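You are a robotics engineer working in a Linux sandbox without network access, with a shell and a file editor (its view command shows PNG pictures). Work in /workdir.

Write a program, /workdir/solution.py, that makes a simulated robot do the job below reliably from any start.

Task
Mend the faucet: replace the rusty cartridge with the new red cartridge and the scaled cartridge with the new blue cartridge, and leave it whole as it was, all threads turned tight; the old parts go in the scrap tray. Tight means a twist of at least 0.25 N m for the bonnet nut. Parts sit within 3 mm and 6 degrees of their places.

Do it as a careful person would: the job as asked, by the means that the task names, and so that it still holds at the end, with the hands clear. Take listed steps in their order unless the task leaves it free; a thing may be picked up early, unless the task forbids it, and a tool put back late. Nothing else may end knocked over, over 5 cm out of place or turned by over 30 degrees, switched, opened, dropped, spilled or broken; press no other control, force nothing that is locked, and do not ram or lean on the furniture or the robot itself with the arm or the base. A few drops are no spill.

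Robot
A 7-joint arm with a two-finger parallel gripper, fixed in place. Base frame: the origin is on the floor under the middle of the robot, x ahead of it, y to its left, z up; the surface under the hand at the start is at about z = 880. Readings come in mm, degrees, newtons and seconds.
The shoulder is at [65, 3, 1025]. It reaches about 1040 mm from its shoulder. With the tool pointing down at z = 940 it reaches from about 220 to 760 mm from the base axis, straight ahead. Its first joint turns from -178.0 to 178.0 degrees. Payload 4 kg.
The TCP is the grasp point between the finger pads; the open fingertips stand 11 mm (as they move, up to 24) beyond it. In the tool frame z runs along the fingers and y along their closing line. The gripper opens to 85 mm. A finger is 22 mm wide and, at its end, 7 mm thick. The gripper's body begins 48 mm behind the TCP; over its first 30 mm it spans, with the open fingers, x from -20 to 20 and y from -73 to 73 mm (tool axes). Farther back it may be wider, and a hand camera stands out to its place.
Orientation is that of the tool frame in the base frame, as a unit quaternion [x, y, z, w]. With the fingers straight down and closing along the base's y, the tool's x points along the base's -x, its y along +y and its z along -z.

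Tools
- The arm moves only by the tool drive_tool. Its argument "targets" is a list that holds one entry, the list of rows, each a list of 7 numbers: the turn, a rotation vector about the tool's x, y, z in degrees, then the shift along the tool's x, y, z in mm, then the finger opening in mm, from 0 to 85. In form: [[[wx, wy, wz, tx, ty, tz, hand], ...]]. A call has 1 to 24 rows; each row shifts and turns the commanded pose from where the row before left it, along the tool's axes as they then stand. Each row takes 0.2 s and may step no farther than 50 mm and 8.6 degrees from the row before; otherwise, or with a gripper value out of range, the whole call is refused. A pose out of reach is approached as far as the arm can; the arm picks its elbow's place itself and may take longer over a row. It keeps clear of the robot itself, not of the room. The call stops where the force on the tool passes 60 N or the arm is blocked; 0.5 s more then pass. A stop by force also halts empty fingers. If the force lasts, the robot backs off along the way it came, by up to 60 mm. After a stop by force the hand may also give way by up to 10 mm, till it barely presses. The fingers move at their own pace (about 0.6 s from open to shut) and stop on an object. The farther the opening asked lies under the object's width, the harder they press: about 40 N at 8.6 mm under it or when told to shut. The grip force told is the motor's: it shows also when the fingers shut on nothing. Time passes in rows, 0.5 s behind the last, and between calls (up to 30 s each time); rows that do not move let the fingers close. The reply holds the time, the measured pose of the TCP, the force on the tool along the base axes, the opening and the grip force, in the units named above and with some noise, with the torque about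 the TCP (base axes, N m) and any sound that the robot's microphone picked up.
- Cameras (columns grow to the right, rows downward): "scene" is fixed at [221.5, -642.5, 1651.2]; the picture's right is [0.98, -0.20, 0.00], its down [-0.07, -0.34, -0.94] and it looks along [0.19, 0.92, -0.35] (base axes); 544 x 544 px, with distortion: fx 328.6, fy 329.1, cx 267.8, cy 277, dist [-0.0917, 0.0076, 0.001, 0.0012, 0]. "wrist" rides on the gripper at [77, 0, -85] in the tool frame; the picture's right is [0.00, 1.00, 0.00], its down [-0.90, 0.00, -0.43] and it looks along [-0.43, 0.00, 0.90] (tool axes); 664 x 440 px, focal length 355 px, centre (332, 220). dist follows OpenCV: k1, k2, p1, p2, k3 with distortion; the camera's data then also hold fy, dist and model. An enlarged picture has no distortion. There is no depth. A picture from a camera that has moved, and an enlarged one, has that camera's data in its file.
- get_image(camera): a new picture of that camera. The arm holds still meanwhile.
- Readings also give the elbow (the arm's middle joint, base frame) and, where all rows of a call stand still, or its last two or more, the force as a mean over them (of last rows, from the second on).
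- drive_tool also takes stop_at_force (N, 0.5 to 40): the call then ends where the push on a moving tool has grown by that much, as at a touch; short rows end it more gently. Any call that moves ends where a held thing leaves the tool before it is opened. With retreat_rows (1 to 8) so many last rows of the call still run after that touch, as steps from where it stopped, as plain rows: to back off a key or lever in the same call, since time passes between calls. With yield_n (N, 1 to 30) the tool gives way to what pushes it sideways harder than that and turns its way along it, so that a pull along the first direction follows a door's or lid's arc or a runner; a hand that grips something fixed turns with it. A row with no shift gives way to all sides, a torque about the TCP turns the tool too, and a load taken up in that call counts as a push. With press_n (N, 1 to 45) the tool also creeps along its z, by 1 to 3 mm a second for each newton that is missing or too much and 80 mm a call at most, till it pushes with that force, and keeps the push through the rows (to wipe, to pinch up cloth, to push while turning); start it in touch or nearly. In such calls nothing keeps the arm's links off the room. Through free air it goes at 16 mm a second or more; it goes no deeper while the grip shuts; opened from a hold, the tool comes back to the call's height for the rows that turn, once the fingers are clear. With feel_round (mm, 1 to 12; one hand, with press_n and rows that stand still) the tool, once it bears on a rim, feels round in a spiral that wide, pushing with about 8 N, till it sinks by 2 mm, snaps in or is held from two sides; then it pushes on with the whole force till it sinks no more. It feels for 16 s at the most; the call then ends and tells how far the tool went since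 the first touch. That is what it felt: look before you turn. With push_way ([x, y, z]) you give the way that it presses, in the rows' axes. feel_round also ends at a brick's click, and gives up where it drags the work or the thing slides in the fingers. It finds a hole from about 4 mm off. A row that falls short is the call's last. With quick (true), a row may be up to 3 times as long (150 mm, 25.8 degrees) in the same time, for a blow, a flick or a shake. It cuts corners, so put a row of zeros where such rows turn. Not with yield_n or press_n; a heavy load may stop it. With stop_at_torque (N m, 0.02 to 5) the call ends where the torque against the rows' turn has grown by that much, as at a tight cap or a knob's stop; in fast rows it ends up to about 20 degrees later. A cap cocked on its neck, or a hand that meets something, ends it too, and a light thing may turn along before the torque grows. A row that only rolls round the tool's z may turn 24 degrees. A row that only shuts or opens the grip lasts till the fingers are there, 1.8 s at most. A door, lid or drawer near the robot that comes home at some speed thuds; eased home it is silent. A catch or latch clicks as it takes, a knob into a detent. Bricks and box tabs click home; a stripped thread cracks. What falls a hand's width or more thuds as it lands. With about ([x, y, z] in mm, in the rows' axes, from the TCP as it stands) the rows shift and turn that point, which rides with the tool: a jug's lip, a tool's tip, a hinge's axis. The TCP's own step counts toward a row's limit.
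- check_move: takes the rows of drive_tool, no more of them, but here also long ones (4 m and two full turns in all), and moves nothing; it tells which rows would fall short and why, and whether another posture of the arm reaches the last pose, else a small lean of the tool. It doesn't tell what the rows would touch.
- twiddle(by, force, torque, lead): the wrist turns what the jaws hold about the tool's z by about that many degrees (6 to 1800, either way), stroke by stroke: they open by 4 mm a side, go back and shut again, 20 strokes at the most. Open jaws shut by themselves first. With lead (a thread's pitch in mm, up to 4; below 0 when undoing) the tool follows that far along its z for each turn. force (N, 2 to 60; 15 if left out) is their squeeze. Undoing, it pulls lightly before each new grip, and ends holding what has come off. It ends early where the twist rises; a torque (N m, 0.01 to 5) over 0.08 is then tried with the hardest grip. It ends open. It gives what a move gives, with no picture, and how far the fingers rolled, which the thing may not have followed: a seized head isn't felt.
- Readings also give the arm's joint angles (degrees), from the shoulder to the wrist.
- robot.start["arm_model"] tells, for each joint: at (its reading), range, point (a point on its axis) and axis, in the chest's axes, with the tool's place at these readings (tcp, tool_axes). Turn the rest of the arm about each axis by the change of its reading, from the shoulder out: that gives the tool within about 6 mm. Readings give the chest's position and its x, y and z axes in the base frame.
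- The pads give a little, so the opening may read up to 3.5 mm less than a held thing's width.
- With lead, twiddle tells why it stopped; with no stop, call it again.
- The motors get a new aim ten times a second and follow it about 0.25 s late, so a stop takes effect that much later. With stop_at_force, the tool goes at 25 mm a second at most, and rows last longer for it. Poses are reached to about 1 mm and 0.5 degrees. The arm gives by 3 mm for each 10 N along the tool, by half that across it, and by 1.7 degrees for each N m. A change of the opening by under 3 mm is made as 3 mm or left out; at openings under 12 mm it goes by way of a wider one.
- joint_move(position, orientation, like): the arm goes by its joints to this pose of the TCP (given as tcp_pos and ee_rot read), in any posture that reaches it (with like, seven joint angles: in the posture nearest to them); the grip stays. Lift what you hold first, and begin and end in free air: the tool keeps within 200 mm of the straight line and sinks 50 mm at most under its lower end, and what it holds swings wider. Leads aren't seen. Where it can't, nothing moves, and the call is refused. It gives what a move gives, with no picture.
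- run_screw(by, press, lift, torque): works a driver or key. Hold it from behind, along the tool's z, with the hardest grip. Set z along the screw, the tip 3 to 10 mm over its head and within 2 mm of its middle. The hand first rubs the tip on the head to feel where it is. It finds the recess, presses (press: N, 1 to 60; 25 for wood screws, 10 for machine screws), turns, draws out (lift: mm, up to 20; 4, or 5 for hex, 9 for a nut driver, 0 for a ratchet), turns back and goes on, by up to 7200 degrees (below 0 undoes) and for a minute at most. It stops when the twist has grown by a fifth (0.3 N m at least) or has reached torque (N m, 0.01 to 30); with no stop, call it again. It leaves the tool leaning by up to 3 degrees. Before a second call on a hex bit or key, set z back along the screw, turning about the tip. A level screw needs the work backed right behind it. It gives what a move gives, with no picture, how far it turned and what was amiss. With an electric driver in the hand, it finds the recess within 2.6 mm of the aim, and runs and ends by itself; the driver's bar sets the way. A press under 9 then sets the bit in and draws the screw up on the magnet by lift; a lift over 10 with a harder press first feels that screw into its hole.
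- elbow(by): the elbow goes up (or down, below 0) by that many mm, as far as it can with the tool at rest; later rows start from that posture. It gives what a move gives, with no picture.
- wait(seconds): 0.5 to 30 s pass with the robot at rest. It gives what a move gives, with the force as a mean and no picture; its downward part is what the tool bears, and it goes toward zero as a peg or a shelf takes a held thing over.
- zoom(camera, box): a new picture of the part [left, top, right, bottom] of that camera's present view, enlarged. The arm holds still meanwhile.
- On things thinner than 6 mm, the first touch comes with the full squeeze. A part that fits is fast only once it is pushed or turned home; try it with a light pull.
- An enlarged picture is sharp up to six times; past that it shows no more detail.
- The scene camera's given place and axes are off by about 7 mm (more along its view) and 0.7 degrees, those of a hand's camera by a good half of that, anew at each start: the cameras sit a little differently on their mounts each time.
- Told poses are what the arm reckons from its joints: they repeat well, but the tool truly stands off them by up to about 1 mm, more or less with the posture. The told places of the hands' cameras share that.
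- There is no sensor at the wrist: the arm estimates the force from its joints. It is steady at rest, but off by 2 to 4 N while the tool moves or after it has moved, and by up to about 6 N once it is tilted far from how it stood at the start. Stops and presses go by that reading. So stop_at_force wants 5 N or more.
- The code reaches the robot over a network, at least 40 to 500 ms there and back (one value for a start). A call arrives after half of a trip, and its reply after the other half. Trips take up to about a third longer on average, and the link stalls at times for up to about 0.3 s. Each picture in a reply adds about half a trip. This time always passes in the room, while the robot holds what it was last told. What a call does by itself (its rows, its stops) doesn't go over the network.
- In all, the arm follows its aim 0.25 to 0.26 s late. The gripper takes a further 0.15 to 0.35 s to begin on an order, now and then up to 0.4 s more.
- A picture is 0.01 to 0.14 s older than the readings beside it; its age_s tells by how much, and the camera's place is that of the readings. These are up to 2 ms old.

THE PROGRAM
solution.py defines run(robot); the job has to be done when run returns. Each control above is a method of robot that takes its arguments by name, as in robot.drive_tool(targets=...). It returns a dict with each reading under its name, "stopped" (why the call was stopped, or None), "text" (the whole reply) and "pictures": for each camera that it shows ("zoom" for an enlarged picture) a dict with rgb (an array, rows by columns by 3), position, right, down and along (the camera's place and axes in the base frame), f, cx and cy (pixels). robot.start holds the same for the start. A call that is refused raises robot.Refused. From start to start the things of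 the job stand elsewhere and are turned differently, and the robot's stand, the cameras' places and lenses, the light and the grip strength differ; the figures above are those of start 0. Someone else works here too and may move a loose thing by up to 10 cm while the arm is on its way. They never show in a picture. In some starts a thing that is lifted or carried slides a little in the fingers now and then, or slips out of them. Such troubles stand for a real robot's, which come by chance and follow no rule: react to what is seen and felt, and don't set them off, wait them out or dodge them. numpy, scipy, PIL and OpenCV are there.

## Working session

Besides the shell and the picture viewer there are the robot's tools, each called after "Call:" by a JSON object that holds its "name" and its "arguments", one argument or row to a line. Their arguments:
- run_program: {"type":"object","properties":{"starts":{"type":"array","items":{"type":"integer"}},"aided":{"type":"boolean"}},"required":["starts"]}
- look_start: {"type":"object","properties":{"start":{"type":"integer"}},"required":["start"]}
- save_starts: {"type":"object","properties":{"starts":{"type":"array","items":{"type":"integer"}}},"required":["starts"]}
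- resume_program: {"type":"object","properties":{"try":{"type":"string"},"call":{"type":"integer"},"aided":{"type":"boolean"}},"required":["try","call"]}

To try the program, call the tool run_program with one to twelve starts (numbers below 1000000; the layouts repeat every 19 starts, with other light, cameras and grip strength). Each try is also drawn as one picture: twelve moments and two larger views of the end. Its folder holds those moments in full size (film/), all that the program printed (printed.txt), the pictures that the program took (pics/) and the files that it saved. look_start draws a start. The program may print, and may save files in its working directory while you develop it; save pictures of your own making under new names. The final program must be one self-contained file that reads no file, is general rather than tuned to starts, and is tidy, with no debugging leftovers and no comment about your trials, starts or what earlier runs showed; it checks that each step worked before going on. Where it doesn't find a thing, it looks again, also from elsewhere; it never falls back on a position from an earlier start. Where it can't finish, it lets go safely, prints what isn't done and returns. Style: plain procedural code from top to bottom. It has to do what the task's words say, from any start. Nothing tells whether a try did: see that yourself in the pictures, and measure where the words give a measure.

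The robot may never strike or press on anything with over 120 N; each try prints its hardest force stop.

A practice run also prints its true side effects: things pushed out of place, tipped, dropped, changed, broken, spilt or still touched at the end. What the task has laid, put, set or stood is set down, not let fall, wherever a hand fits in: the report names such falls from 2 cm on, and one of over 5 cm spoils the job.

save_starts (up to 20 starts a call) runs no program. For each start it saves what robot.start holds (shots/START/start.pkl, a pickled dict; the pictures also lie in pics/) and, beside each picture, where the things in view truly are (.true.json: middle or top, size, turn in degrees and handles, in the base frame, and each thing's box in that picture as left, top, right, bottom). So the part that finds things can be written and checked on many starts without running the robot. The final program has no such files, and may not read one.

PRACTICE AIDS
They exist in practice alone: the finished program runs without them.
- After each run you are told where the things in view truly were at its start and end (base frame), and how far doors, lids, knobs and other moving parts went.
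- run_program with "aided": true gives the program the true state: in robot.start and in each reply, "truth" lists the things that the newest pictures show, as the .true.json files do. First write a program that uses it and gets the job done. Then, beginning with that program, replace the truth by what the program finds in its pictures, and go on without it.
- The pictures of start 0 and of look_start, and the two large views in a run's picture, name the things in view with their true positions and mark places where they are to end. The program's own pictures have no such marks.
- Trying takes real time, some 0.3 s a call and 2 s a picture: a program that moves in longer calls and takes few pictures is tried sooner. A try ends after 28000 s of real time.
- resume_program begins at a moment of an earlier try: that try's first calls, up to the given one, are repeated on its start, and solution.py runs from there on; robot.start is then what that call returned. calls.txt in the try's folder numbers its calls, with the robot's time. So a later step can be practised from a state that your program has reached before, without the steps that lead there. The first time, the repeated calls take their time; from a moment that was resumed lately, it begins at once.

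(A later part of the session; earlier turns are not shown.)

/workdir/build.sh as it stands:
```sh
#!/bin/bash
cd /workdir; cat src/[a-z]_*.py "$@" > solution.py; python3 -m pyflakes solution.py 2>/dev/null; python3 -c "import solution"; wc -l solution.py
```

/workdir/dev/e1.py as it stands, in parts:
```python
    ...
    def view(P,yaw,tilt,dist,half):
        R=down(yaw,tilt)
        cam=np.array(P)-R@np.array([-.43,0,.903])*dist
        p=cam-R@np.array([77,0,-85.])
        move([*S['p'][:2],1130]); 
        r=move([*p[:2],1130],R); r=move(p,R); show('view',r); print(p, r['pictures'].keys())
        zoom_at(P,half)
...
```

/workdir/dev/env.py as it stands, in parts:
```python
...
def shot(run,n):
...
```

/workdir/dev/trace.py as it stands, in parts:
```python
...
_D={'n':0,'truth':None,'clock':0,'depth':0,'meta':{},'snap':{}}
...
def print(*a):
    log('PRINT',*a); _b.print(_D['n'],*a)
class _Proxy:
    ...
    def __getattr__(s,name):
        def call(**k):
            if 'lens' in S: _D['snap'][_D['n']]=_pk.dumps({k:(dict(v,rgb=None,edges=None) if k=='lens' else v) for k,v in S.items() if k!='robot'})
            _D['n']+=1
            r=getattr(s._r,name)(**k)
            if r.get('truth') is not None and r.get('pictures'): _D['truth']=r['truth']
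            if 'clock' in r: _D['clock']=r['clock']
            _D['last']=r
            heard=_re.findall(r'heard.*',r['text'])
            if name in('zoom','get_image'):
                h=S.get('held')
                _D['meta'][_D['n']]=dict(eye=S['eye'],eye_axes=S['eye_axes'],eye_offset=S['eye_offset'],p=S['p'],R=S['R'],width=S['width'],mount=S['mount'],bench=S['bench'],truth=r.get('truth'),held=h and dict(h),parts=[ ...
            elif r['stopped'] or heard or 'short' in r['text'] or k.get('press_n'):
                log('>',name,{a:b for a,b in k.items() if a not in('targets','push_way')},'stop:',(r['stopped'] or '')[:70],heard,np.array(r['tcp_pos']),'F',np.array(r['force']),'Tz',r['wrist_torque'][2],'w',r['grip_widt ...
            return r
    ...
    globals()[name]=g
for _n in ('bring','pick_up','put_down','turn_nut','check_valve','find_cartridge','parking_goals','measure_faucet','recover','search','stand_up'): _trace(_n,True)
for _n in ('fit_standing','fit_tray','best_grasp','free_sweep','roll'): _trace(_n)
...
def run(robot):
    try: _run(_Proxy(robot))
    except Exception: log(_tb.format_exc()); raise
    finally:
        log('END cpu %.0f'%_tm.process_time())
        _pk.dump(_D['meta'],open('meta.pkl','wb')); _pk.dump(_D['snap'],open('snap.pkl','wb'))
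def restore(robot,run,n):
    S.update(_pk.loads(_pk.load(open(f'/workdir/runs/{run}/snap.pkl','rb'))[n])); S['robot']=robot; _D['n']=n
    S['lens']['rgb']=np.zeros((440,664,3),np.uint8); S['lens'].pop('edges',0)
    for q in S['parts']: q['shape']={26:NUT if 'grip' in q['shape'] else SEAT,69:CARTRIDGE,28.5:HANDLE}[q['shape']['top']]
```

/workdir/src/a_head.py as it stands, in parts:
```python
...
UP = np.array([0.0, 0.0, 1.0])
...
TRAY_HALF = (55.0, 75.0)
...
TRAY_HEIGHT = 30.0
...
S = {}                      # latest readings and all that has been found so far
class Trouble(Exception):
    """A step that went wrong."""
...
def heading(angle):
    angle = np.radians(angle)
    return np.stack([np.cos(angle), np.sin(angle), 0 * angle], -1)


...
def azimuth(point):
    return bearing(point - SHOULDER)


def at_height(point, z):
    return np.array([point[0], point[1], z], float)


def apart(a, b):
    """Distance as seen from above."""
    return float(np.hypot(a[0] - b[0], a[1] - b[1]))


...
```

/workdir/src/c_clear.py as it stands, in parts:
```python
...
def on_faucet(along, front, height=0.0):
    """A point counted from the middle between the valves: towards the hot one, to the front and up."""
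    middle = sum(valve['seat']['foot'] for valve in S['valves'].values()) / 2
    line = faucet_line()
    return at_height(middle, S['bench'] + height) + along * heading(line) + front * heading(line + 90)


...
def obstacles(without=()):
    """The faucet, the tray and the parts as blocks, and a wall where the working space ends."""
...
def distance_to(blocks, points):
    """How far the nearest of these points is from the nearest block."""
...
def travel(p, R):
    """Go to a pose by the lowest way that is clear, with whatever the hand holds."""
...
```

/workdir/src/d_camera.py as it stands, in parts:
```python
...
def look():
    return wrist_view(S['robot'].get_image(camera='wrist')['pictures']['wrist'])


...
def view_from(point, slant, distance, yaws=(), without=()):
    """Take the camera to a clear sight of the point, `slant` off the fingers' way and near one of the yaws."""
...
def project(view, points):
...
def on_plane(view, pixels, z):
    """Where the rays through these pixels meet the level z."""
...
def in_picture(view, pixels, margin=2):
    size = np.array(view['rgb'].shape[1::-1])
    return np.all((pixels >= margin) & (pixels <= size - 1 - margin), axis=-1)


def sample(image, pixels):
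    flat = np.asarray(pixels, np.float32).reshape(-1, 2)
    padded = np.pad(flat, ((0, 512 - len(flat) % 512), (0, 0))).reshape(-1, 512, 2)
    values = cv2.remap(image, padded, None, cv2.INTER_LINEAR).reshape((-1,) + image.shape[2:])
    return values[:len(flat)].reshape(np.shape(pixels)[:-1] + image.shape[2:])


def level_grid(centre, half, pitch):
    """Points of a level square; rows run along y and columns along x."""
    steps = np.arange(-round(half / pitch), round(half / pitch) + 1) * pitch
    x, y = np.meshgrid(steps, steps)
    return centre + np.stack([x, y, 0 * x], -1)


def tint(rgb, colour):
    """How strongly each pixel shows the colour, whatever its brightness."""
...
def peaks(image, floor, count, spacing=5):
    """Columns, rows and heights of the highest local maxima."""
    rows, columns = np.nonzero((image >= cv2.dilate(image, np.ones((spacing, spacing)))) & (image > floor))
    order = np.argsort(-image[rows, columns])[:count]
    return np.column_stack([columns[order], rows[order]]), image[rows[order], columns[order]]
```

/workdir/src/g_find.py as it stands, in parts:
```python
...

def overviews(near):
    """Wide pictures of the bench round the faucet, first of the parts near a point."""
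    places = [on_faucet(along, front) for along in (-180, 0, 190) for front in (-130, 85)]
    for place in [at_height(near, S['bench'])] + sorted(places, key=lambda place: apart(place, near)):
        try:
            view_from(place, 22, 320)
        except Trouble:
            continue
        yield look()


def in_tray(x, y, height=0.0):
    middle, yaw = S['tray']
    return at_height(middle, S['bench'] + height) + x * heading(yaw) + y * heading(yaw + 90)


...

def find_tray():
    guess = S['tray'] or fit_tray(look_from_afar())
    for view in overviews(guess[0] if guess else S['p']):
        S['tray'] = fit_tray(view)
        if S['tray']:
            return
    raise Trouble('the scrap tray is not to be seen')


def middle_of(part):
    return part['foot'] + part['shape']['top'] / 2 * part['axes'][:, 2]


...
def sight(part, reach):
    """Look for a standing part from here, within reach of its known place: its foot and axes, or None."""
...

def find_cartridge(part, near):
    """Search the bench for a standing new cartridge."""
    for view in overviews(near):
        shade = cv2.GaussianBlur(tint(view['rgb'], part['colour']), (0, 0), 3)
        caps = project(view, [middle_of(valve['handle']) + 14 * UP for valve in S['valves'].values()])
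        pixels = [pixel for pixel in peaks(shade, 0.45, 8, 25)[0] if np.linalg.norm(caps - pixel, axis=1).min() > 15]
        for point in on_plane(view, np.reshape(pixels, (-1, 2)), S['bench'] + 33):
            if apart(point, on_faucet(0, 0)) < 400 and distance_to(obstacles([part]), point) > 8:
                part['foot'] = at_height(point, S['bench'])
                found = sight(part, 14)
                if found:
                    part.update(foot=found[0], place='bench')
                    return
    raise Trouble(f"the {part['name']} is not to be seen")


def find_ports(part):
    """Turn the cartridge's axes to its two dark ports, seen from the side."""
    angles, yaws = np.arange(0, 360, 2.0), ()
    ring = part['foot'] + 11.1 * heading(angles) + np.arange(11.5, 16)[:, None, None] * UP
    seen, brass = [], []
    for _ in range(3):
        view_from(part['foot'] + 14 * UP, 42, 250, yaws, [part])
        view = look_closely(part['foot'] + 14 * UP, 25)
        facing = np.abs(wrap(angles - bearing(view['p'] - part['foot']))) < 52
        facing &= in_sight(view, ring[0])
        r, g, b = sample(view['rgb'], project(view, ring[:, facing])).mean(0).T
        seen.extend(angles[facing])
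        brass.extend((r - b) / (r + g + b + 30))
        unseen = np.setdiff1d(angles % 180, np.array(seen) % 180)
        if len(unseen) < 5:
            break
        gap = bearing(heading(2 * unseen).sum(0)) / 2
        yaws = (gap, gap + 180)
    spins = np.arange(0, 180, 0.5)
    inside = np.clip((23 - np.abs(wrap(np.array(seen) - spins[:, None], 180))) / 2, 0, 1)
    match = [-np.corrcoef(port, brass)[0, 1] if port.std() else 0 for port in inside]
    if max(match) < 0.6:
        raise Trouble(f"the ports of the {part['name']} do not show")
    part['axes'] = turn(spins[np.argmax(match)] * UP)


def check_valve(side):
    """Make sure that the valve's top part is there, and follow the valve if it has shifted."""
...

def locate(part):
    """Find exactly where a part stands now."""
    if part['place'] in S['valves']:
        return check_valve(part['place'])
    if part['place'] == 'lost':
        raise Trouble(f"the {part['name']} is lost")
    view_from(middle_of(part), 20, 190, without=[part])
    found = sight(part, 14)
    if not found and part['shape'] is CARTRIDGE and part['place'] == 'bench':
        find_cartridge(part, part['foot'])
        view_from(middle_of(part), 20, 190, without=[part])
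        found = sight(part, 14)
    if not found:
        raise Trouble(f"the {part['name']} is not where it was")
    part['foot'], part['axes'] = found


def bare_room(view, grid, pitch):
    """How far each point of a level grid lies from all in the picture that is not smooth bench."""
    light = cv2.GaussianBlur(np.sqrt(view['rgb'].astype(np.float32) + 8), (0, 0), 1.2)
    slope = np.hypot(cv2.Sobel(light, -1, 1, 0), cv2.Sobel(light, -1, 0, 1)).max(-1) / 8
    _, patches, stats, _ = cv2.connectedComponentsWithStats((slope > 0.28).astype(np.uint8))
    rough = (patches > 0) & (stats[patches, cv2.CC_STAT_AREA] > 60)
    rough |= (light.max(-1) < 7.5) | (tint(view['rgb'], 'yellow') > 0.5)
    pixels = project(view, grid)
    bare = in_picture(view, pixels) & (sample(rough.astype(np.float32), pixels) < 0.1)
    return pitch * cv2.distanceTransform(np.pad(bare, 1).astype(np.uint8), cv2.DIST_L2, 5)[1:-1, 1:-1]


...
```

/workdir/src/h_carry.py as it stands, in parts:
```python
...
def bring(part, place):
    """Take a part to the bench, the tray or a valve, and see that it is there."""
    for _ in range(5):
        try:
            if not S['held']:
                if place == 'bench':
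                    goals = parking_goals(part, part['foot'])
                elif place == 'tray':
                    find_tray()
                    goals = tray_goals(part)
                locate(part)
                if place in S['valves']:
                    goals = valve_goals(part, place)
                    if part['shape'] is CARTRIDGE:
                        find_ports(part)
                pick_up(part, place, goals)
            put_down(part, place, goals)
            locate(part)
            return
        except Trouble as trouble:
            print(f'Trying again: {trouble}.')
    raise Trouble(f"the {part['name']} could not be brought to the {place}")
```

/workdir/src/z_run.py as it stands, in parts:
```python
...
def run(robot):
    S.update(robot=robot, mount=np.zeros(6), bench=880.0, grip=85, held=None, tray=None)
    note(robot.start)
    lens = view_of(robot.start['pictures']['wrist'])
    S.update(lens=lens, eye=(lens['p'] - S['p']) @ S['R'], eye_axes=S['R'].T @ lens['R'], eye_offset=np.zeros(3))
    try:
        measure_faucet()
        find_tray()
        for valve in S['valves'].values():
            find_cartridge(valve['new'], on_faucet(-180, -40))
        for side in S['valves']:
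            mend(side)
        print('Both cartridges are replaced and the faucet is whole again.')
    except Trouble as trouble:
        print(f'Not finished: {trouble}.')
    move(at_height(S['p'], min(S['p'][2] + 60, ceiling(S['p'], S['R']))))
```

View /workdir/v/z.png

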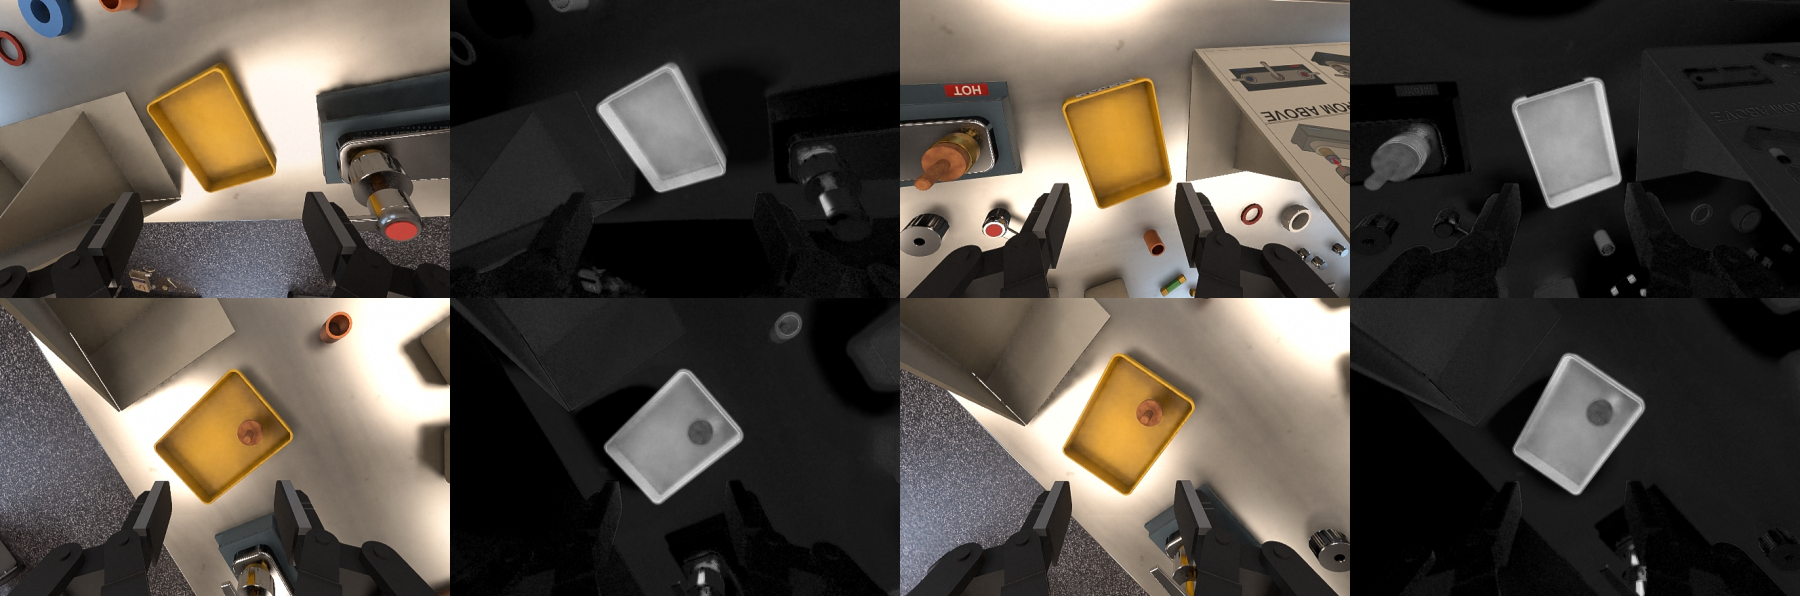

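```bash
cd /workdir; cat dev/data.py; cat > /tmp/a.py <<'E'
exec(open('/workdir/dev/env.py').read())
def fit_tray(view):
    grid = level_grid(on_faucet(0, 0), 460, 4)
    shade = tint(view['rgb'], 'yellow')
    yellow, seen = 1.0, True
    for level in (grid + 3 * UP, grid + (TRAY_HEIGHT - 1) * UP):
        pixels = project(view, level)
        yellow = np.minimum(yellow, np.clip(8 * sample(shade, pixels) - 3.2, -1, 1))
        seen = seen & in_picture(view, pixels) & ((level - view['p']) @ view['R'][:, 2] > 0)
    yellow = (yellow * seen).astype(np.float32)
    patch, best = level_grid(np.zeros(3), 120, 4), (0.0, None, None)
    for yaw in range(0, 180, 3):
        beyond = np.maximum(np.abs(patch @ heading(yaw)) - TRAY_HALF[0], np.abs(patch @ heading(yaw + 90)) - TRAY_HALF[1])
        inner, outer = beyond < 0, (beyond > 0) & (beyond < 20)
        score = cv2.filter2D(yellow, -1, (inner / inner.sum() - 0.5 * outer / outer.sum()).astype(np.float32))
        if score.max() > best[0]:
            best = (score.max(), grid.reshape(-1, 3)[score.argmax()], yaw)
    return best
def faucet_from(truth):
    h=[np.array(t['centre']) for t in truth if t['name']=='hot lever handle']; 
for run,ns in (('022_start2',(48,51,166,487,490,492,494,497,503,523,543,545)),):
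  for n in ns:
    v,m=shot(run,n)
    P=m['parts']; S['valves']={'hot':{'seat':P[0]},'cold':{'seat':P[5]}}
    t=tint(v['rgb'],'yellow')
    c=project(v,np.array([665,-318,884.])).astype(int)
    print(n,fit_tray(v), t[c[1],c[0]] if in_picture(v,c) else None)
E
python3 /tmp/a.py
```

```text
import pickle, json, numpy as np, glob, os
from PIL import Image
def start(s):
    d=pickle.load(open(f'/workdir/shots/{s}/start.pkl','rb'))
    T={}
    for c in ('scene','wrist'):
        for t in json.load(open(f'/workdir/shots/{s}/pics/000_{c}.true.json'))['things']:
            T.setdefault(t['name'],[])
            if not any(t.get('centre')==u.get('centre') for u in T[t['name']]): T[t['name']].append(t)
    return d,T
def valves(T):
    out={}
    for k in ('hot','cold'):
        h=np.array(T[k+' lever handle'][0]['centre'])
        out[k]=min((np.array(n['centre']) for n in T['bonnet nut']),key=lambda n:np.linalg.norm(n-h))
    return out
def pic(path):
    d=json.load(open(path.replace('.png','.json')))
    d={k:(np.array(v) if isinstance(v,list) else v) for k,v in d.items()}
    d['rgb']=np.array(Image.open(path).convert('RGB'))
    return d
48 (np.float32(1.2836344), array([ 666.77, -305.5 ,  880.  ]), 150) 0.62731874
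51 (np.float32(1.405199), array([ 666.77, -317.5 ,  880.  ]), 150) 0.63372093
166 (np.float32(1.4050767), array([ 666.77, -317.5 ,  880.  ]), 150) 0.6598778
487 (np.float32(1.2013592), array([ 666.77, -317.5 ,  880.  ]), 150) 0.60965794
490 (np.float32(1.111729), array([ 666.77, -317.5 ,  880.  ]), 147) 0.5915493
492 (np.float32(0.9069216), array([ 666.77, -317.5 ,  880.  ]), 150) 0.65106386
494 (np.float32(0.3102302), array([ 666.77, -317.5 ,  880.  ]), 147) None
497 (np.float32(0.24781731), array([450.77, 334.5 , 880.  ]), 135) None
503 (np.float32(1.0807508), array([ 670.77, -309.5 ,  880.  ]), 150) 0.32840237
523 (np.float32(1.074524), array([ 670.77, -309.5 ,  880.  ]), 150) 0.32664755
543 (np.float32(1.117744), array([ 666.77, -305.5 ,  880.  ]), 150) 0.3139535
545 (np.float32(1.2129416), array([ 666.77, -317.5 ,  880.  ]), 150) 0.60674155
```

```bash
cd /workdir; python3 - <<'E'
import re
p='src/g_find.py'; s=open(p).read()
a=s.index('def overviews'); b=s.index('def in_tray')
s=s[:a]+'''def survey():
    """Take wide pictures of the bench all round the faucet, to compare later ones with."""
    S['survey'] = []
    for along, front in ((190, 85), (190, -140), (0, -140), (-180, -140), (-180, 85), (0, 85)):
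        place = on_faucet(along, front)
        view_from(place, 20, 320, [azimuth(place)])
        S['survey'].append((place, look()))


def overviews(near):
    """The surveyed pictures, each with a new one from the same pose; those near a point first."""
    for _, before in sorted(S['survey'], key=lambda entry: apart(entry[0], near)):
        S['grip'] = 85
        travel(*before['hand'][:2])
        yield before, look()


'''+s[b:]
a=s.index('def fit_tray'); b=s.index('def middle_of')
s=s[:a]+'''def fit_tray(view):
    """Where the yellow tray fits best in this view: score, middle and direction."""
    grid, shade = level_grid(on_faucet(0, 0), 460, 4), tint(view['rgb'], 'yellow')
    yellow, seen = 1.0, True
    for level in (grid + 3 * UP, grid + (TRAY_HEIGHT - 1) * UP):
        pixels = project(view, level)
        yellow = np.minimum(yellow, np.clip(8 * sample(shade, pixels) - 3.2, -1, 1))
        seen = seen & in_picture(view, pixels) & ((level - view['p']) @ view['R'][:, 2] > 0)
    patch, fits = level_grid(np.zeros(3), 120, 4), []
    for yaw in range(0, 180, 3):
        beyond = (np.abs(patch @ heading(np.array([yaw, yaw + 90])).T) - TRAY_HALF).max(-1)
        inner, outer = beyond < 0, (beyond > 0) & (beyond < 20)
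        score = cv2.filter2D(yellow * seen, -1, (inner / inner.sum() - 0.5 * outer / outer.sum()).astype(np.float32))
        fits.append((score.max(), grid.reshape(-1, 3)[score.argmax()], yaw))
    return max(fits, key=lambda fit: fit[0])


def find_tray():
    """Look straight at the tray where it was last seen, and all round if it is not there."""
    seen = S['tray'] or max((fit_tray(view) for _, view in S['survey']), key=lambda fit: fit[0])[1:]
    for _ in range(3):
        view_from(seen[0], 22, 300)
        score, *seen = fit_tray(look())
        if score > 0.9:
            S['tray'] = seen
            return
        seen = max((fit_tray(view) for _, view in overviews(seen[0])), key=lambda fit: fit[0])[1:]
    raise Trouble('the scrap tray is not to be seen')


'''+s[b:]
a=s.index('def find_cartridge'); b=s.index('def find_ports')
s=s[:a]+'''def coloured_spots(view, colour):
    """Places where something of this colour shows at the height of a cartridge's collar, other than the caps."""
    shade = cv2.GaussianBlur(tint(view['rgb'], colour), (0, 0), 3)
    caps = project(view, [middle_of(valve['handle']) + 14 * UP for valve in S['valves'].values()])
    pixels = [pixel for pixel in peaks(shade, 0.45, 8, 25)[0] if np.linalg.norm(caps - pixel, axis=1).min() > 15]
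    points = on_plane(view, np.reshape(pixels, (-1, 2)), S['bench'] + 33)
    return [point for point in points if apart(point, on_faucet(0, 0)) < 400 and distance_to(obstacles(), point) > 8]


def find_cartridge(part):
    """Find a new cartridge among the spots of its colour, the nearest to the faucet first."""
    spots = [spot for _, view in S['survey'] for spot in coloured_spots(view, part['colour'])]
    for spot in sorted(spots, key=lambda spot: apart(spot, on_faucet(0, 0)))[:8]:
        part['foot'] = at_height(spot, S['bench'])
        view_from(middle_of(part), 20, 190)
        found = sight(part, 16)
        if found:
            part.update(foot=found[0], place='bench')
            return
    search(part)


def search(part):
    for before, view in overviews(part['foot']):
        pass
    raise Trouble(f"the {part['name']} is lost")


'''+s[b:]
a=s.index('def locate'); b=s.index('def bare_room')
s=s[:a]+'''def locate(part):
    """Find exactly where a part stands now."""
    if part['place'] in S['valves']:
        return check_valve(part['place'])
    if part['place'] == 'lost':
        part['foot'] = at_height(part['foot'], S['bench'])
    S['grip'] = 85
    view_from(middle_of(part), 20, 190, without=[part])
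    found = sight(part, 14)
    if not found:
        search(part)
    part['foot'], part['axes'] = found
    if part['place'] == 'lost':
        part['place'] = 'bench'


'''+s[b:]
open(p,'w').write(s)
p='src/z_run.py'; s=open(p).read()
s=s.replace("        find_tray()\n","        survey()\n        find_tray()\n").replace("find_cartridge(valve['new'], on_faucet(-180, -40))","find_cartridge(valve['new'])")
open(p,'w').write(s)
p='src/h_carry.py'; s=open(p).read()
s=s.replace("""            print(f'Trying again: {trouble}.')
""","""            print(f'Trying again: {trouble}.')
            if 'is lost' in str(trouble):
                break
""")
open(p,'w').write(s)
p='dev/trace.py'; s=open(p).read()
s=s.replace("""_pk.dumps({k:(dict(v,rgb=None,edges=None) if k=='lens' else v) for k,v in S.items() if k!='robot'})""","""_pk.dumps({k:(dict(v,rgb=None,edges=None) if k=='lens' else v) for k,v in S.items() if k not in('robot','survey')})""")
s=s.replace("""_pk.dump(_D['snap'],open('snap.pkl','wb'))""","""_pk.dump(_D['snap'],open('snap.pkl','wb')); _pk.dump([(a,{k:x for k,x in v.items() if k!='edges'}) for a,v in S.get('survey',[])],open('survey.pkl','wb'))""")
s=s.replace("""    S['lens']['rgb']=np.zeros""","""    S['survey']=_pk.load(open(f'/workdir/runs/{run}/survey.pkl','rb'))
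    S['lens']['rgb']=np.zeros""")
s=s.replace("'measure_faucet','recover'","'measure_faucet','survey','find_tray','recover'")
open(p,'w').write(s)
E
./build.sh dev/trace.py
```

```text
1346 solution.py
```

Call:
{"name": "run_program", "arguments": {
  "starts": [1,3,4,5,6,7,8,9],
  "aided": true
}}

```text
start 1: the program ran to its end; ended at 1276 s after 784 calls; force stops 0; side effects: none; picture: runs/023_start1/film.png
truly, at the start (base frame, mm): red cartridge middle [114.0, -248.0, 915.0], turned 133.0 degrees; blue cartridge middle [177.0, -234.0, 915.0], turned -42.0 degrees; bonnet nut middle [175.0, -532.0, 970.0], turned 90.0 degrees; hot lever handle middle [175.0, -553.0, 1009.0], turned 90.0 degrees; bonnet nut middle [175.0, -328.0, 970.0], turned 90.0 degrees; cold lever handle middle [175.0, -307.0, 1009.0], turned 90.0 degrees; faucet scrap top [101.0, -642.0, 884.0], turned 89.0 degrees; faucet stand middle [190.0, -430.0, 985.0], turned 90.0 degrees
truly, at the end (base frame, mm): bonnet nut middle [175.0, -532.0, 970.0], turned 90.0 degrees; hot lever handle middle [171.0, -553.0, 1011.0], turned 80.0 degrees; bonnet nut middle [174.0, -328.0, 970.0], turned 100.0 degrees; cold lever handle middle [174.0, -307.0, 1009.0], turned 89.0 degrees; rusty cartridge middle [66.0, -624.0, 919.0], turned 80.0 degrees; scaled cartridge middle [139.0, -642.0, 919.0], turned 61.0 degrees; faucet scrap top [101.0, -642.0, 884.0], turned 89.0 degrees; faucet stand middle [190.0, -430.0, 985.0], turned 90.0 degrees; copper pipe piece middle [-100.0, -377.0, 887.0], turned 4.0 degrees; copper pipe piece middle [-120.0, -308.0, 887.0], turned -7.0 degrees; scrap tray middle [101.0, -642.0, 895.0], turned 89.0 degrees; tool battery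 middle [-125.0, -545.0, 910.0], turned -107.0 degrees; drain drawer middle [176.0, -554.0, 761.0], slid to 0.0 (shut 0.0, open 344.0)
truly, parts that move: drain drawer slides from 0 (shut) to 344 (open) mm: 0 at the start, 0 to 0 on the way, 0 at the end; tape drawer slides from 0 (shut) to 344 (open) mm: 0 at the start, 0 to 0 on the way, 0 at the end
783 Both cartridges are replaced and the faucet is whole again.

start 3: the program ran to its end; ended at 1286 s after 728 calls; force stops 0; side effects: none; picture: runs/023_start3/film.png
truly, at the start (base frame, mm): red cartridge middle [261.0, 75.0, 915.0], turned -14.0 degrees; blue cartridge middle [241.0, 140.0, 915.0], turned -11.0 degrees; bonnet nut middle [582.0, 25.0, 970.0], turned -180.0 degrees; hot lever handle middle [603.0, 25.0, 1009.0], turned -180.0 degrees; bonnet nut middle [378.0, 25.0, 970.0], turned -180.0 degrees; cold lever handle middle [357.0, 25.0, 1009.0], turned -180.0 degrees; rusty cartridge middle [582.0, 25.0, 979.0], turned -180.0 degrees; faucet scrap top [718.0, -30.0, 884.0], turned 155.0 degrees; faucet stand middle [480.0, 40.0, 985.0], turned -180.0 degrees; copper pipe piece middle [427.0, -250.0, 887.0], turned 94.0 degrees; copper pipe piece middle [358.0, -270.0, 887.0], turned 83.0 degrees; scrap tray middle [718.0, -30.0, 895.0], turned 155.0 degrees; drain drawer middle [604.0, 26.0, 761.0], slid to 0.0 (shut 0.0, open 344.0)
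truly, at the end (base frame, mm): bonnet nut middle [581.0, 25.0, 970.0], turned 176.0 degrees; hot lever handle middle [603.0, 25.0, 1009.0], turned -180.0 degrees; bonnet nut middle [378.0, 25.0, 970.0], turned -174.0 degrees; cold lever handle middle [357.0, 25.0, 1010.0], turned 179.0 degrees; rusty cartridge middle [689.0, -56.0, 919.0], turned 180.0 degrees; scaled cartridge middle [718.0, 9.0, 919.0], turned -160.0 degrees; faucet scrap top [718.0, -30.0, 884.0], turned 155.0 degrees; faucet stand middle [480.0, 40.0, 985.0], turned -180.0 degrees; copper pipe piece middle [427.0, -250.0, 887.0], turned 94.0 degrees; copper pipe piece middle [358.0, -270.0, 887.0], turned 83.0 degrees; scrap tray middle [718.0, -30.0, 895.0], turned 155.0 degrees; tool battery middle [595.0, -275.0, 910.0], turned -17.0 degrees
truly, parts that move: drain drawer slides from 0 (shut) to 344 (open) mm: 0 at the start, 0 to 0 on the way, 0 at the end
727 Both cartridges are replaced and the faucet is whole again.

start 4: the program ran to its end; ended at 1112 s after 749 calls; force stops 0; side effects: none; picture: runs/023_start4/film.png
truly, at the start (base frame, mm): red cartridge middle [334.0, -57.0, 915.0], turned -166.0 degrees; blue cartridge middle [256.0, -167.0, 915.0], turned -114.0 degrees; bonnet nut middle [535.0, -287.0, 970.0], turned 135.0 degrees; hot lever handle middle [550.0, -303.0, 1009.0], turned 135.0 degrees; bonnet nut middle [391.0, -144.0, 970.0], turned 135.0 degrees; cold lever handle middle [376.0, -128.0, 1009.0], turned 135.0 degrees; rusty cartridge middle [535.0, -287.0, 979.0], turned 135.0 degrees; faucet scrap top [662.0, -354.0, 884.0], turned 117.0 degrees; copper pipe piece middle [168.0, -338.0, 887.0], turned 38.0 degrees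; copper pipe piece middle [231.0, -373.0, 887.0], turned 49.0 degrees; tool battery middle [333.0, -509.0, 910.0], turned -62.0 degrees; faucet stand middle [474.0, -205.0, 985.0], turned 135.0 degrees
truly, at the end (base frame, mm): bonnet nut middle [535.0, -287.0, 970.0], turned 144.0 degrees; hot lever handle middle [551.0, -303.0, 1009.0], turned 135.0 degrees; bonnet nut middle [392.0, -144.0, 970.0], turned 131.0 degrees; cold lever handle middle [377.0, -128.0, 1009.0], turned 134.0 degrees; rusty cartridge middle [622.0, -356.0, 919.0], turned 140.0 degrees; scaled cartridge middle [684.0, -323.0, 919.0], turned 140.0 degrees; faucet scrap top [662.0, -354.0, 884.0], turned 117.0 degrees; faucet stand middle [474.0, -205.0, 985.0], turned 135.0 degrees; copper pipe piece middle [231.0, -373.0, 887.0], turned 49.0 degrees; copper pipe piece middle [168.0, -338.0, 887.0], turned 38.0 degrees; scrap tray middle [662.0, -354.0, 895.0], turned 117.0 degrees; tool battery middle [333.0, -509.0, 910.0], turned -62.0 degrees
truly, parts that move: drain drawer slides from 0 (shut) to 344 (open) mm: 0 at the start, 0 to 0 on the way, 0 at the end; tape drawer slides from 0 (shut) to 344 (open) mm: 0 at the start, 0 to 0 on the way, 0 at the end
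748 Both cartridges are replaced and the faucet is whole again.

start 5: the program ran to its end; ended at 1053 s after 765 calls; force stops 0; side effects: none; picture: runs/023_start5/film.png
truly, at the start (base frame, mm): red cartridge middle [657.0, 308.0, 915.0], turned -166.0 degrees; blue cartridge middle [263.0, 155.0, 915.0], turned 108.0 degrees; bonnet nut middle [582.0, 225.0, 970.0], turned -180.0 degrees; hot lever handle middle [603.0, 225.0, 1009.0], turned -180.0 degrees; bonnet nut middle [378.0, 225.0, 970.0], turned -180.0 degrees; cold lever handle middle [357.0, 225.0, 1009.0], turned -180.0 degrees; scaled cartridge middle [378.0, 225.0, 979.0], turned -180.0 degrees; faucet scrap top [725.0, 156.0, 884.0], turned -179.0 degrees; copper pipe piece middle [427.0, -50.0, 887.0], turned 94.0 degrees; copper pipe piece middle [358.0, -70.0, 887.0], turned 83.0 degrees; faucet stand middle [480.0, 240.0, 985.0], turned -180.0 degrees; tool battery middle [595.0, -75.0, 910.0], turned -17.0 degrees; tool battery middle [720.0, -100.0, 910.0], turned 9.0 degrees; scrap tray middle [725.0, 156.0, 895.0], turned -179.0 degrees
truly, at the end (base frame, mm): bonnet nut middle [582.0, 225.0, 970.0], turned 173.0 degrees; hot lever handle middle [603.0, 225.0, 1009.0], turned 180.0 degrees; bonnet nut middle [378.0, 225.0, 970.0], turned 175.0 degrees; cold lever handle middle [357.0, 225.0, 1009.0], turned 180.0 degrees; rusty cartridge middle [710.0, 121.0, 919.0], turned 160.0 degrees; scaled cartridge middle [706.0, 194.0, 919.0], turned 140.0 degrees; faucet scrap top [725.0, 156.0, 884.0], turned -179.0 degrees; faucet stand middle [480.0, 240.0, 985.0], turned -180.0 degrees; copper pipe piece middle [427.0, -50.0, 887.0], turned 94.0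 degrees; copper pipe piece middle [358.0, -70.0, 887.0], turned 83.0 degrees; tool battery middle [595.0, -75.0, 910.0], turned -17.0 degrees; scrap tray middle [725.0, 156.0, 895.0], turned -179.0 degrees; drain drawer middle [604.0, 226.0, 761.0], slid to 0.0 (shut 0.0, open 344.0)
truly, parts that move: drain drawer slides from 0 (shut) to 344 (open) mm: 0 at the start, 0 to 0 on the way, 0 at the end; tape drawer slides from 0 (shut) to 344 (open) mm: 0 at the start, 0 to 0 on the way, 0 at the end
764 Both cartridges are replaced and the faucet is whole again.

start 6: the program ran to its end; ended at 1127 s after 753 calls; force stops 0; side effects: none; picture: runs/023_start6/film.png
truly, at the start (base frame, mm): red cartridge middle [241.0, -84.0, 915.0], turned 93.0 degrees; blue cartridge middle [299.0, -7.0, 915.0], turned 173.0 degrees; bonnet nut middle [535.0, -217.0, 970.0], turned 135.0 degrees; hot lever handle middle [550.0, -232.0, 1009.0], turned 135.0 degrees; bonnet nut middle [391.0, -73.0, 970.0], turned 135.0 degrees; cold lever handle middle [376.0, -58.0, 1009.0], turned 135.0 degrees; rusty cartridge middle [535.0, -217.0, 979.0], turned 135.0 degrees; faucet scrap top [590.0, -373.0, 884.0], turned 148.0 degrees; faucet stand middle [474.0, -134.0, 985.0], turned 135.0 degrees; copper pipe piece middle [231.0, -302.0, 887.0], turned 49.0 degrees; copper pipe piece middle [168.0, -267.0, 887.0], turned 38.0 degrees
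truly, at the end (base frame, mm): red cartridge middle [535.0, -217.0, 979.0], turned 135.0 degrees; bonnet nut middle [535.0, -217.0, 970.0], turned 147.0 degrees; hot lever handle middle [550.0, -232.0, 1009.0], turned 135.0 degrees; bonnet nut middle [391.0, -73.0, 970.0], turned 141.0 degrees; cold lever handle middle [376.0, -57.0, 1010.0], turned 135.0 degrees; rusty cartridge middle [596.0, -333.0, 919.0], turned 119.0 degrees; scaled cartridge middle [556.0, -393.0, 919.0], turned 99.0 degrees; faucet scrap top [590.0, -373.0, 884.0], turned 148.0 degrees; faucet stand middle [474.0, -134.0, 985.0], turned 135.0 degrees; copper pipe piece middle [231.0, -302.0, 887.0], turned 49.0 degrees; copper pipe piece middle [168.0, -267.0, 887.0], turned 38.0 degrees; scrap tray middle [590.0, -373.0, 895.0], turned 148.0 degrees; tool battery middle [333.0, -438.0, 910.0], turned -62.0 degrees
truly, parts that move: drain drawer slides from 0 (shut) to 344 (open) mm: 0 at the start, 0 to 0 on the way, 0 at the end
752 Both cartridges are replaced and the faucet is whole again.

start 7: the program ran to its end; ended at 1292 s after 726 calls; force stops 0; side effects: none; picture: runs/023_start7/film.png
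truly, at the start (base frame, mm): red cartridge middle [244.0, 300.0, 915.0], turned -147.0 degrees; blue cartridge middle [371.0, 146.0, 915.0], turned 45.0 degrees; bonnet nut middle [532.0, 275.0, 970.0], turned -180.0 degrees; hot lever handle middle [553.0, 275.0, 1009.0], turned -180.0 degrees; bonnet nut middle [328.0, 275.0, 970.0], turned -180.0 degrees; cold lever handle middle [307.0, 275.0, 1009.0], turned -180.0 degrees; rusty cartridge middle [532.0, 275.0, 979.0], turned -180.0 degrees; faucet scrap top [647.0, 190.0, 884.0], turned -176.0 degrees; copper pipe piece middle [377.0, 0.0, 887.0], turned 94.0 degrees; copper pipe piece middle [308.0, -20.0, 887.0], turned 83.0 degrees; tool battery middle [545.0, -25.0, 910.0], turned -17.0 degrees; faucet stand middle [430.0, 290.0, 985.0], turned -180.0 degrees; tool battery middle [670.0, -50.0, 910.0], turned 9.0 degrees; scrap tray middle [647.0, 190.0, 895.0], turned -176.0 degrees
truly, at the end (base frame, mm): red cartridge middle [532.0, 275.0, 979.0], turned -178.0 degrees; bonnet nut middle [532.0, 275.0, 970.0], turned 149.0 degrees; hot lever handle middle [553.0, 275.0, 1009.0], turned -179.0 degrees; bonnet nut middle [328.0, 274.0, 970.0], turned -164.0 degrees; cold lever handle middle [307.0, 274.0, 1009.0], turned -180.0 degrees; rusty cartridge middle [630.0, 153.0, 919.0], turned 160.0 degrees; scaled cartridge middle [626.0, 225.0, 919.0], turned 120.0 degrees; faucet scrap top [647.0, 191.0, 884.0], turned -176.0 degrees; faucet stand middle [430.0, 290.0, 985.0], turned -180.0 degrees; copper pipe piece middle [377.0, 0.0, 887.0], turned 94.0 degrees; copper pipe piece middle [308.0, -20.0, 887.0], turned 83.0 degrees; scrap tray middle [647.0, 191.0, 895.0], turned -176.0 degrees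; tool battery middle [545.0, -25.0, 910.0], turned -17.0 degrees
truly, parts that move: drain drawer slides from 0 (shut) to 344 (open) mm: 0 at the start, 0 to 0 on the way, 0 at the end
725 Both cartridges are replaced and the faucet is whole again.

start 8: the program ran to its end; ended at 1096 s after 730 calls; force stops 0; side effects: none; picture: runs/023_start8/film.png
truly, at the start (base frame, mm): red cartridge middle [443.0, 28.0, 915.0], turned -89.0 degrees; blue cartridge middle [378.0, 19.0, 915.0], turned -116.0 degrees; bonnet nut middle [582.0, 125.0, 970.0], turned -180.0 degrees; hot lever handle middle [603.0, 125.0, 1009.0], turned 180.0 degrees; bonnet nut middle [378.0, 125.0, 970.0], turned -180.0 degrees; cold lever handle middle [357.0, 125.0, 1009.0], turned 180.0 degrees; rusty cartridge middle [582.0, 125.0, 979.0], turned -180.0 degrees; faucet scrap top [726.0, 108.0, 884.0], turned 157.0 degrees; faucet stand middle [480.0, 140.0, 985.0], turned 180.0 degrees
truly, at the end (base frame, mm): bonnet nut middle [582.0, 125.0, 970.0], turned -132.0 degrees; hot lever handle middle [603.0, 125.0, 1009.0], turned -179.0 degrees; bonnet nut middle [378.0, 125.0, 970.0], turned 94.0 degrees; cold lever handle middle [357.0, 125.0, 1009.0], turned 180.0 degrees; rusty cartridge middle [697.0, 83.0, 919.0], turned 180.0 degrees; scaled cartridge middle [727.0, 149.0, 919.0], turned -180.0 degrees; faucet scrap top [726.0, 108.0, 884.0], turned 157.0 degrees; faucet stand middle [480.0, 140.0, 985.0], turned 180.0 degrees; copper pipe piece middle [427.0, -150.0, 887.0], turned 94.0 degrees; copper pipe piece middle [358.0, -170.0, 887.0], turned 83.0 degrees; scrap tray middle [726.0, 108.0, 895.0], turned 157.0 degrees; tool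 battery middle [595.0, -175.0, 910.0], turned -17.0 degrees
truly, parts that move: drain drawer slides from 0 (shut) to 344 (open) mm: 0 at the start, 0 to 0 on the way, 0 at the end
729 Both cartridges are replaced and the faucet is whole again.

start 9: the program ran to its end; ended at 167 s after 125 calls; force stops 0; side effects: none; picture: runs/023_start9/film.png
truly, at the start (base frame, mm): red cartridge middle [400.0, -252.0, 915.0], turned -135.0 degrees; blue cartridge middle [242.0, -482.0, 915.0], turned 17.0 degrees; bonnet nut middle [375.0, -532.0, 970.0], turned 90.0 degrees; hot lever handle middle [375.0, -553.0, 1009.0], turned 90.0 degrees; bonnet nut middle [375.0, -328.0, 970.0], turned 90.0 degrees; cold lever handle middle [375.0, -307.0, 1009.0], turned 90.0 degrees; faucet scrap top [342.0, -663.0, 884.0], turned 95.0 degrees; faucet stand middle [390.0, -430.0, 985.0], turned 90.0 degrees
truly, at the end (base frame, mm): red cartridge middle [400.0, -252.0, 915.0], turned -135.0 degrees; blue cartridge middle [242.0, -482.0, 915.0], turned 17.0 degrees; bonnet nut middle [334.0, -513.0, 970.0], turned 80.0 degrees; hot lever handle middle [238.0, -573.0, 894.0], turned 72.0 degrees; bonnet nut middle [371.0, -313.0, 970.0], turned 80.0 degrees; cold lever handle middle [375.0, -292.0, 1009.0], turned 80.0 degrees; rusty cartridge middle [334.0, -513.0, 979.0], turned 80.0 degrees; faucet scrap top [342.0, -663.0, 884.0], turned 95.0 degrees; faucet stand middle [368.0, -416.0, 985.0], turned 80.0 degrees; scrap tray middle [342.0, -663.0, 895.0], turned 95.0 degrees; copper coupling middle [175.0, -746.0, 896.0], turned -65.0 degrees; tool battery middle [75.0, -545.0, 910.0], turned -107.0 degrees; copper pipe piece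 middle [100.0, -377.0, 887.0], turned 4.0 degrees; tool battery middle [50.0, -670.0, 910.0], turned -81.0 degrees; thread tape spool middle [161.0, -848.0, 888.0], turned -27.0 degrees; copper pipe piece middle [80.0, -308.0, 887.0], turned -7.0 degrees
truly, parts that move: drain drawer slides from 0 (shut) to 344 (open) mm: 0 at the start, 0 to 0 on the way, 0 at the end
96 Trying again: the hand was held up on its way.
97 Trying again: the hand was held up on its way.
99 Trying again: the hand was held up on its way.
124 Not finished: the hot bonnet nut is not to be seen on the hot valve.
```

```bash
cd /workdir; awk '$1>=60' runs/023_start9/log.txt | cut -c1-250 | head -70
```

```text
  60    82    travel [ 459.63 -462.88 1096.01] ax-90.0/0.0 -> None err 0.6 j [-51.  49. -10.  22.   8. 109. -43.] drift -2 
  61    82  find_tray
  61    82    fit_tray {} -> (1.0372822 [ 342.58 -662.29  880.4 ] 96)  
  61    82    fit_tray {} -> (1.1740602 [ 342.58 -662.29  880.4 ] 96)  
  61    82    fit_tray {} -> (0.23136123 [ -73.42 -514.29  880.4 ] 39)  
  61    82    fit_tray {} -> (0.21963142 [-33.42  17.71 880.4 ] 120)  
  61    82    fit_tray {} -> (0.21132137 [646.58  13.71 880.4 ] 39)  
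  61    82    fit_tray {} -> (0.21231383 [ 822.58 -354.29  880.4 ] 159)  
  62    85    travel [ 313.47 -649.73 1074.11] ax-106.0/15.0 -> None err 0.7 j [-72.  48. -10.  31.   7.  87. -39.] drift -2 
  63    85    fit_tray {} -> (1.2883726 [ 338.58 -662.29  880.4 ] 96)  
  63    85  find_cartridge red cartridge
  66    92    travel [ 396.38 -243.11 1008.35] ax-75.0/0.0 -> None err 1.0 j [-53.  18. -23.  93.   8.  70. -46.] drift -7 
  67    92    fit_standing {} {} [ 399.42 -254.65  880.4 ] ax0.0/0.0 16 -> (0.77 [ 399.53 -252.11  880.4 ] ax0.0/0.0)  
  67    92    sight red cartridge 16 -> ([ 399.53 -252.11  880.4 ] ax0.0/0.0) T[400.0, -252.0, 915.0] yaw-135.0 tilt0 z[880.0, 949.0] 
  67    92  find_cartridge blue cartridge
  68    94    travel [ 424.85 -335.48 1008.35] ax-45.0/0.0 -> None err 0.8 j [-60.  30. -28.  77.  14.  76. -14.] drift -11 
  69    94    fit_standing {} {} [ 433.25 -343.95  880.4 ] ax0.0/0.0 16 -> (0.18 [ 419.32 -332.2   880.4 ] ax0.0/0.0)  
  69    94    sight blue cartridge 16 -> None T[242.0, -482.0, 915.0] yaw17.0 tilt0 z[880.0, 949.0] 
  71    97    travel [ 418.01 -317.84 1008.35] ax-15.0/0.0 -> None err 0.5 j [-64.  29. -36.  81.  18.  76.  12.] drift -15 
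  72    97    fit_standing {} {} [ 429.53 -320.98  880.4 ] ax0.0/0.0 16 -> (0.15 [ 431.57 -310.32  880.4 ] ax0.0/0.0)  
  72    97    sight blue cartridge 16 -> None T[242.0, -482.0, 915.0] yaw17.0 tilt0 z[880.0, 949.0] 
  73    98    travel [ 420.37 -309.37 1008.35] ax0.0/0.0 -> None err 0.6 j [-65.  30. -40.  81.  19.  76.  24.] drift -16 
  74    98    fit_standing {} {} [ 432.3  -309.42  880.4 ] ax0.0/0.0 16 -> (0.14 [ 432.45 -303.59  880.4 ] ax0.0/0.0)  
  74    98    sight blue cartridge 16 -> None T[242.0, -482.0, 915.0] yaw17.0 tilt0 z[880.0, 949.0] 
  77   104    travel [ 239.39 -477.11 1008.35] ax-30.0/0.0 -> None err 0.6 j [-86.  32. -29.  74.  16.  78.  27.] drift -12 
  78   104    fit_standing {} {} [ 249.7  -483.13  880.4 ] ax0.0/0.0 16 -> (0.81 [ 241.3  -482.51  880.4 ] ax0.0/0.0)  
  78   104    sight blue cartridge 16 -> ([ 241.3  -482.51  880.4 ] ax0.0/0.0) T[242.0, -482.0, 915.0] yaw17.0 tilt0 z[880.0, 949.0] 
  78   104  bring hot handle bench
  78   104    parking_goals hot handle [ 374.5  -531.94  995.4 ]
  80   107      travel [ 310.92 -470.8  1105.91] ax0.0/0.0 -> None err 0.8 j [-78.  36. -36.  51.  21.  98.  50.] drift -12 
  81   107    parking_goals -> [160]  
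  81   107    check_valve hot
  83   110      travel [ 348.89 -531.89 1065.51] ax0.0/0.0 -> None err 0.8 j [-71.  47. -33.  36.  24. 101.  52.] drift -10 
  84   110      fit_standing {} {} [ 374.5  -531.94  995.4 ] ax-90.0/0.0 10 -> (0.70 [ 374.05 -531.9   995.4 ] ax-90.2/0.0)  
  84   110      sight hot handle 10 -> ([ 374.05 -531.9   995.4 ] ax-90.2/0.0) T[375.0, -553.0, 1009.0] yaw90.0 tilt0 z[995.0, 1024.0] 
  84   110    pick_up hot handle bench [160]
  84   110      best_grasp hot handle bench [160] -> ([ 374.5  -531.94 1021.4 ] ax89.8/0.0 [ 0.   0.  40.5])  
  85   113      travel [ 374.5  -531.94 1061.9 ] ax89.8/0.0 -> None err 1.0 j [-70.  52. -46.  30.  36. 105. 138.] drift -11 
  86   113      fit_standing {} {} [ 374.5  -531.94  995.4 ] ax-90.2/0.0 6 -> (0.69 [ 374.58 -532.49  995.4 ] ax-90.2/0.0)  
  86   113      sight hot handle 6 -> ([ 374.58 -532.49  995.4 ] ax-90.2/0.0) T[375.0, -553.0, 1009.0] yaw90.0 tilt0 z[995.0, 1024.0] 
  88   117      feel_to [ 374.5  -531.94 1021.4 ] ax89.8/0.0 -> True at [ 374.4 -531.7 1020.6] F [-1.3  1.8 -0.5] 
  94   122      check_hold hot handle -> (0.67 [-0.27  0.08 25.27] ax-179.5/0.8) hold [-0.31  0.   25.6 ] pitch -0.1 | p [ 374.14 -531.77 1020.78] ax89.8/0.1 T[375.0, -553.0, 1009.0] yaw90.0 tilt0 z[995.0, 1024.0] 
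  95   125      > drive_tool {} stop: stopped in row 7: the arm was blocked; the commanded pose is now the m [] [ 374.4 -531.9 1021.1] F [-4.6  4.1 -0.6] Tz -0.24 w 28.4 
  95   125    put_down hot handle bench [160]
  96   127      > drive_tool {} stop: stopped in row 2: the arm was blocked; the commanded pose is now the m [] [ 374.8 -532.9 1021.3] F [-6.8  6.1 -2.2] Tz -0.13 w 28.4 
  96   127      !! travel Trouble('the hand was held up on its way')
  96   127    !! put_down Trouble('the hand was held up on its way')
  96   127    PRINT Trying again: the hand was held up on its way.
  96   127    put_down hot handle bench [160]
  97   128      !! travel Trouble('the hand was held up on its way')
  97   128    !! put_down Trouble('the hand was held up on its way')
  97   128    PRINT Trying again: the hand was held up on its way.
  97   128    put_down hot handle bench [160]
  99   131      > drive_tool {} stop:  ['heard: pop'] [ 244.  -549.3 1064.5] F [-0.7  1.3 -1.1] Tz -0.01 w 28.4 
  99   131      !! travel Trouble('the hand was held up on its way')
  99   131    !! put_down Trouble('the hand was held up on its way')
  99   131    PRINT Trying again: the hand was held up on its way.
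  99   131    put_down hot handle bench [160]
 101   133      travel [ 244.54 -549.85  920.  ] ax75.1/0.1 -> None err 0.8 j [-91.  49. -43.  66.  32.  76. 126.] drift -20 
 102   133      check_hold hot handle -> (0.51 [ 1.69  0.39 23.01] ax-178.0/1.0) hold [-0.31  0.   25.6 ] pitch -0.1 | p [ 243.93 -549.5   920.22] ax74.9/0.2 T[237.0, -571.0, 912.0] yaw72.0 tilt10 z[891.0, 932.0] 
 102   133      travel [ 244.54 -549.85  920.  ] ax75.1/0.1 -> None err 0.7 j [-91.  49. -43.  66.  32.  76. 126.] drift -20 
 106   138      > drive_tool {'stop_at_force': 7} stop: stopped in row 5: the force on the tool changed by as much as was aske [] [ 244.2 -549.4  908.5] F [-1.8  0.8  0.8] Tz -0.15 w 28.4 
 107   139      > drive_tool {'stop_at_force': 7} stop: stopped in row 2: the force on the tool changed by as much as was aske [] [ 244.5 -549.9  908.5] F [0.3 0.7 0.1] Tz -0.16 w 28.4 
 107   139      feel_to [ 244.54 -549.85  901.  ] ax75.1/0.1 -> False at [ 244.5 -549.9  908.5] F [0.3 0.7 0.1] 
 112   145    travel [ 241.35 -561.7   988.1 ] ax75.0/0.0 -> None err 0.5 j [-89.  48. -43.  55.  30.  87. 130.] drift -17 
 113   145    fit_standing {} {} [ 244.49 -550.19  880.4 ] ax-105.0/0.0 14 -> (0.67 [ 243.96 -552.46  880.4 ] ax-107.3/0.0)  
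 113   145    sight hot handle 14 -> ([ 243.96 -552.46  880.4 ] ax-107.3/0.0) T[238.0, -573.0, 894.0] yaw72.0 tilt0 z[880.0, 908.0] 
 113   145  check_valve hot
 115   148    travel [ 374.45 -557.56 1026.26] ax90.0/0.0 -> None err 0.7 j [-69.  56. -40.  27.  33. 102. 141.] drift -9 
 116   148    fit_standing {} {} [ 374.5  -531.94  957.4 ] ax-90.0/0.0 10 -> (0.13 [ 371.18 -533.17  957.4 ] ax-90.0/0.0)  
```

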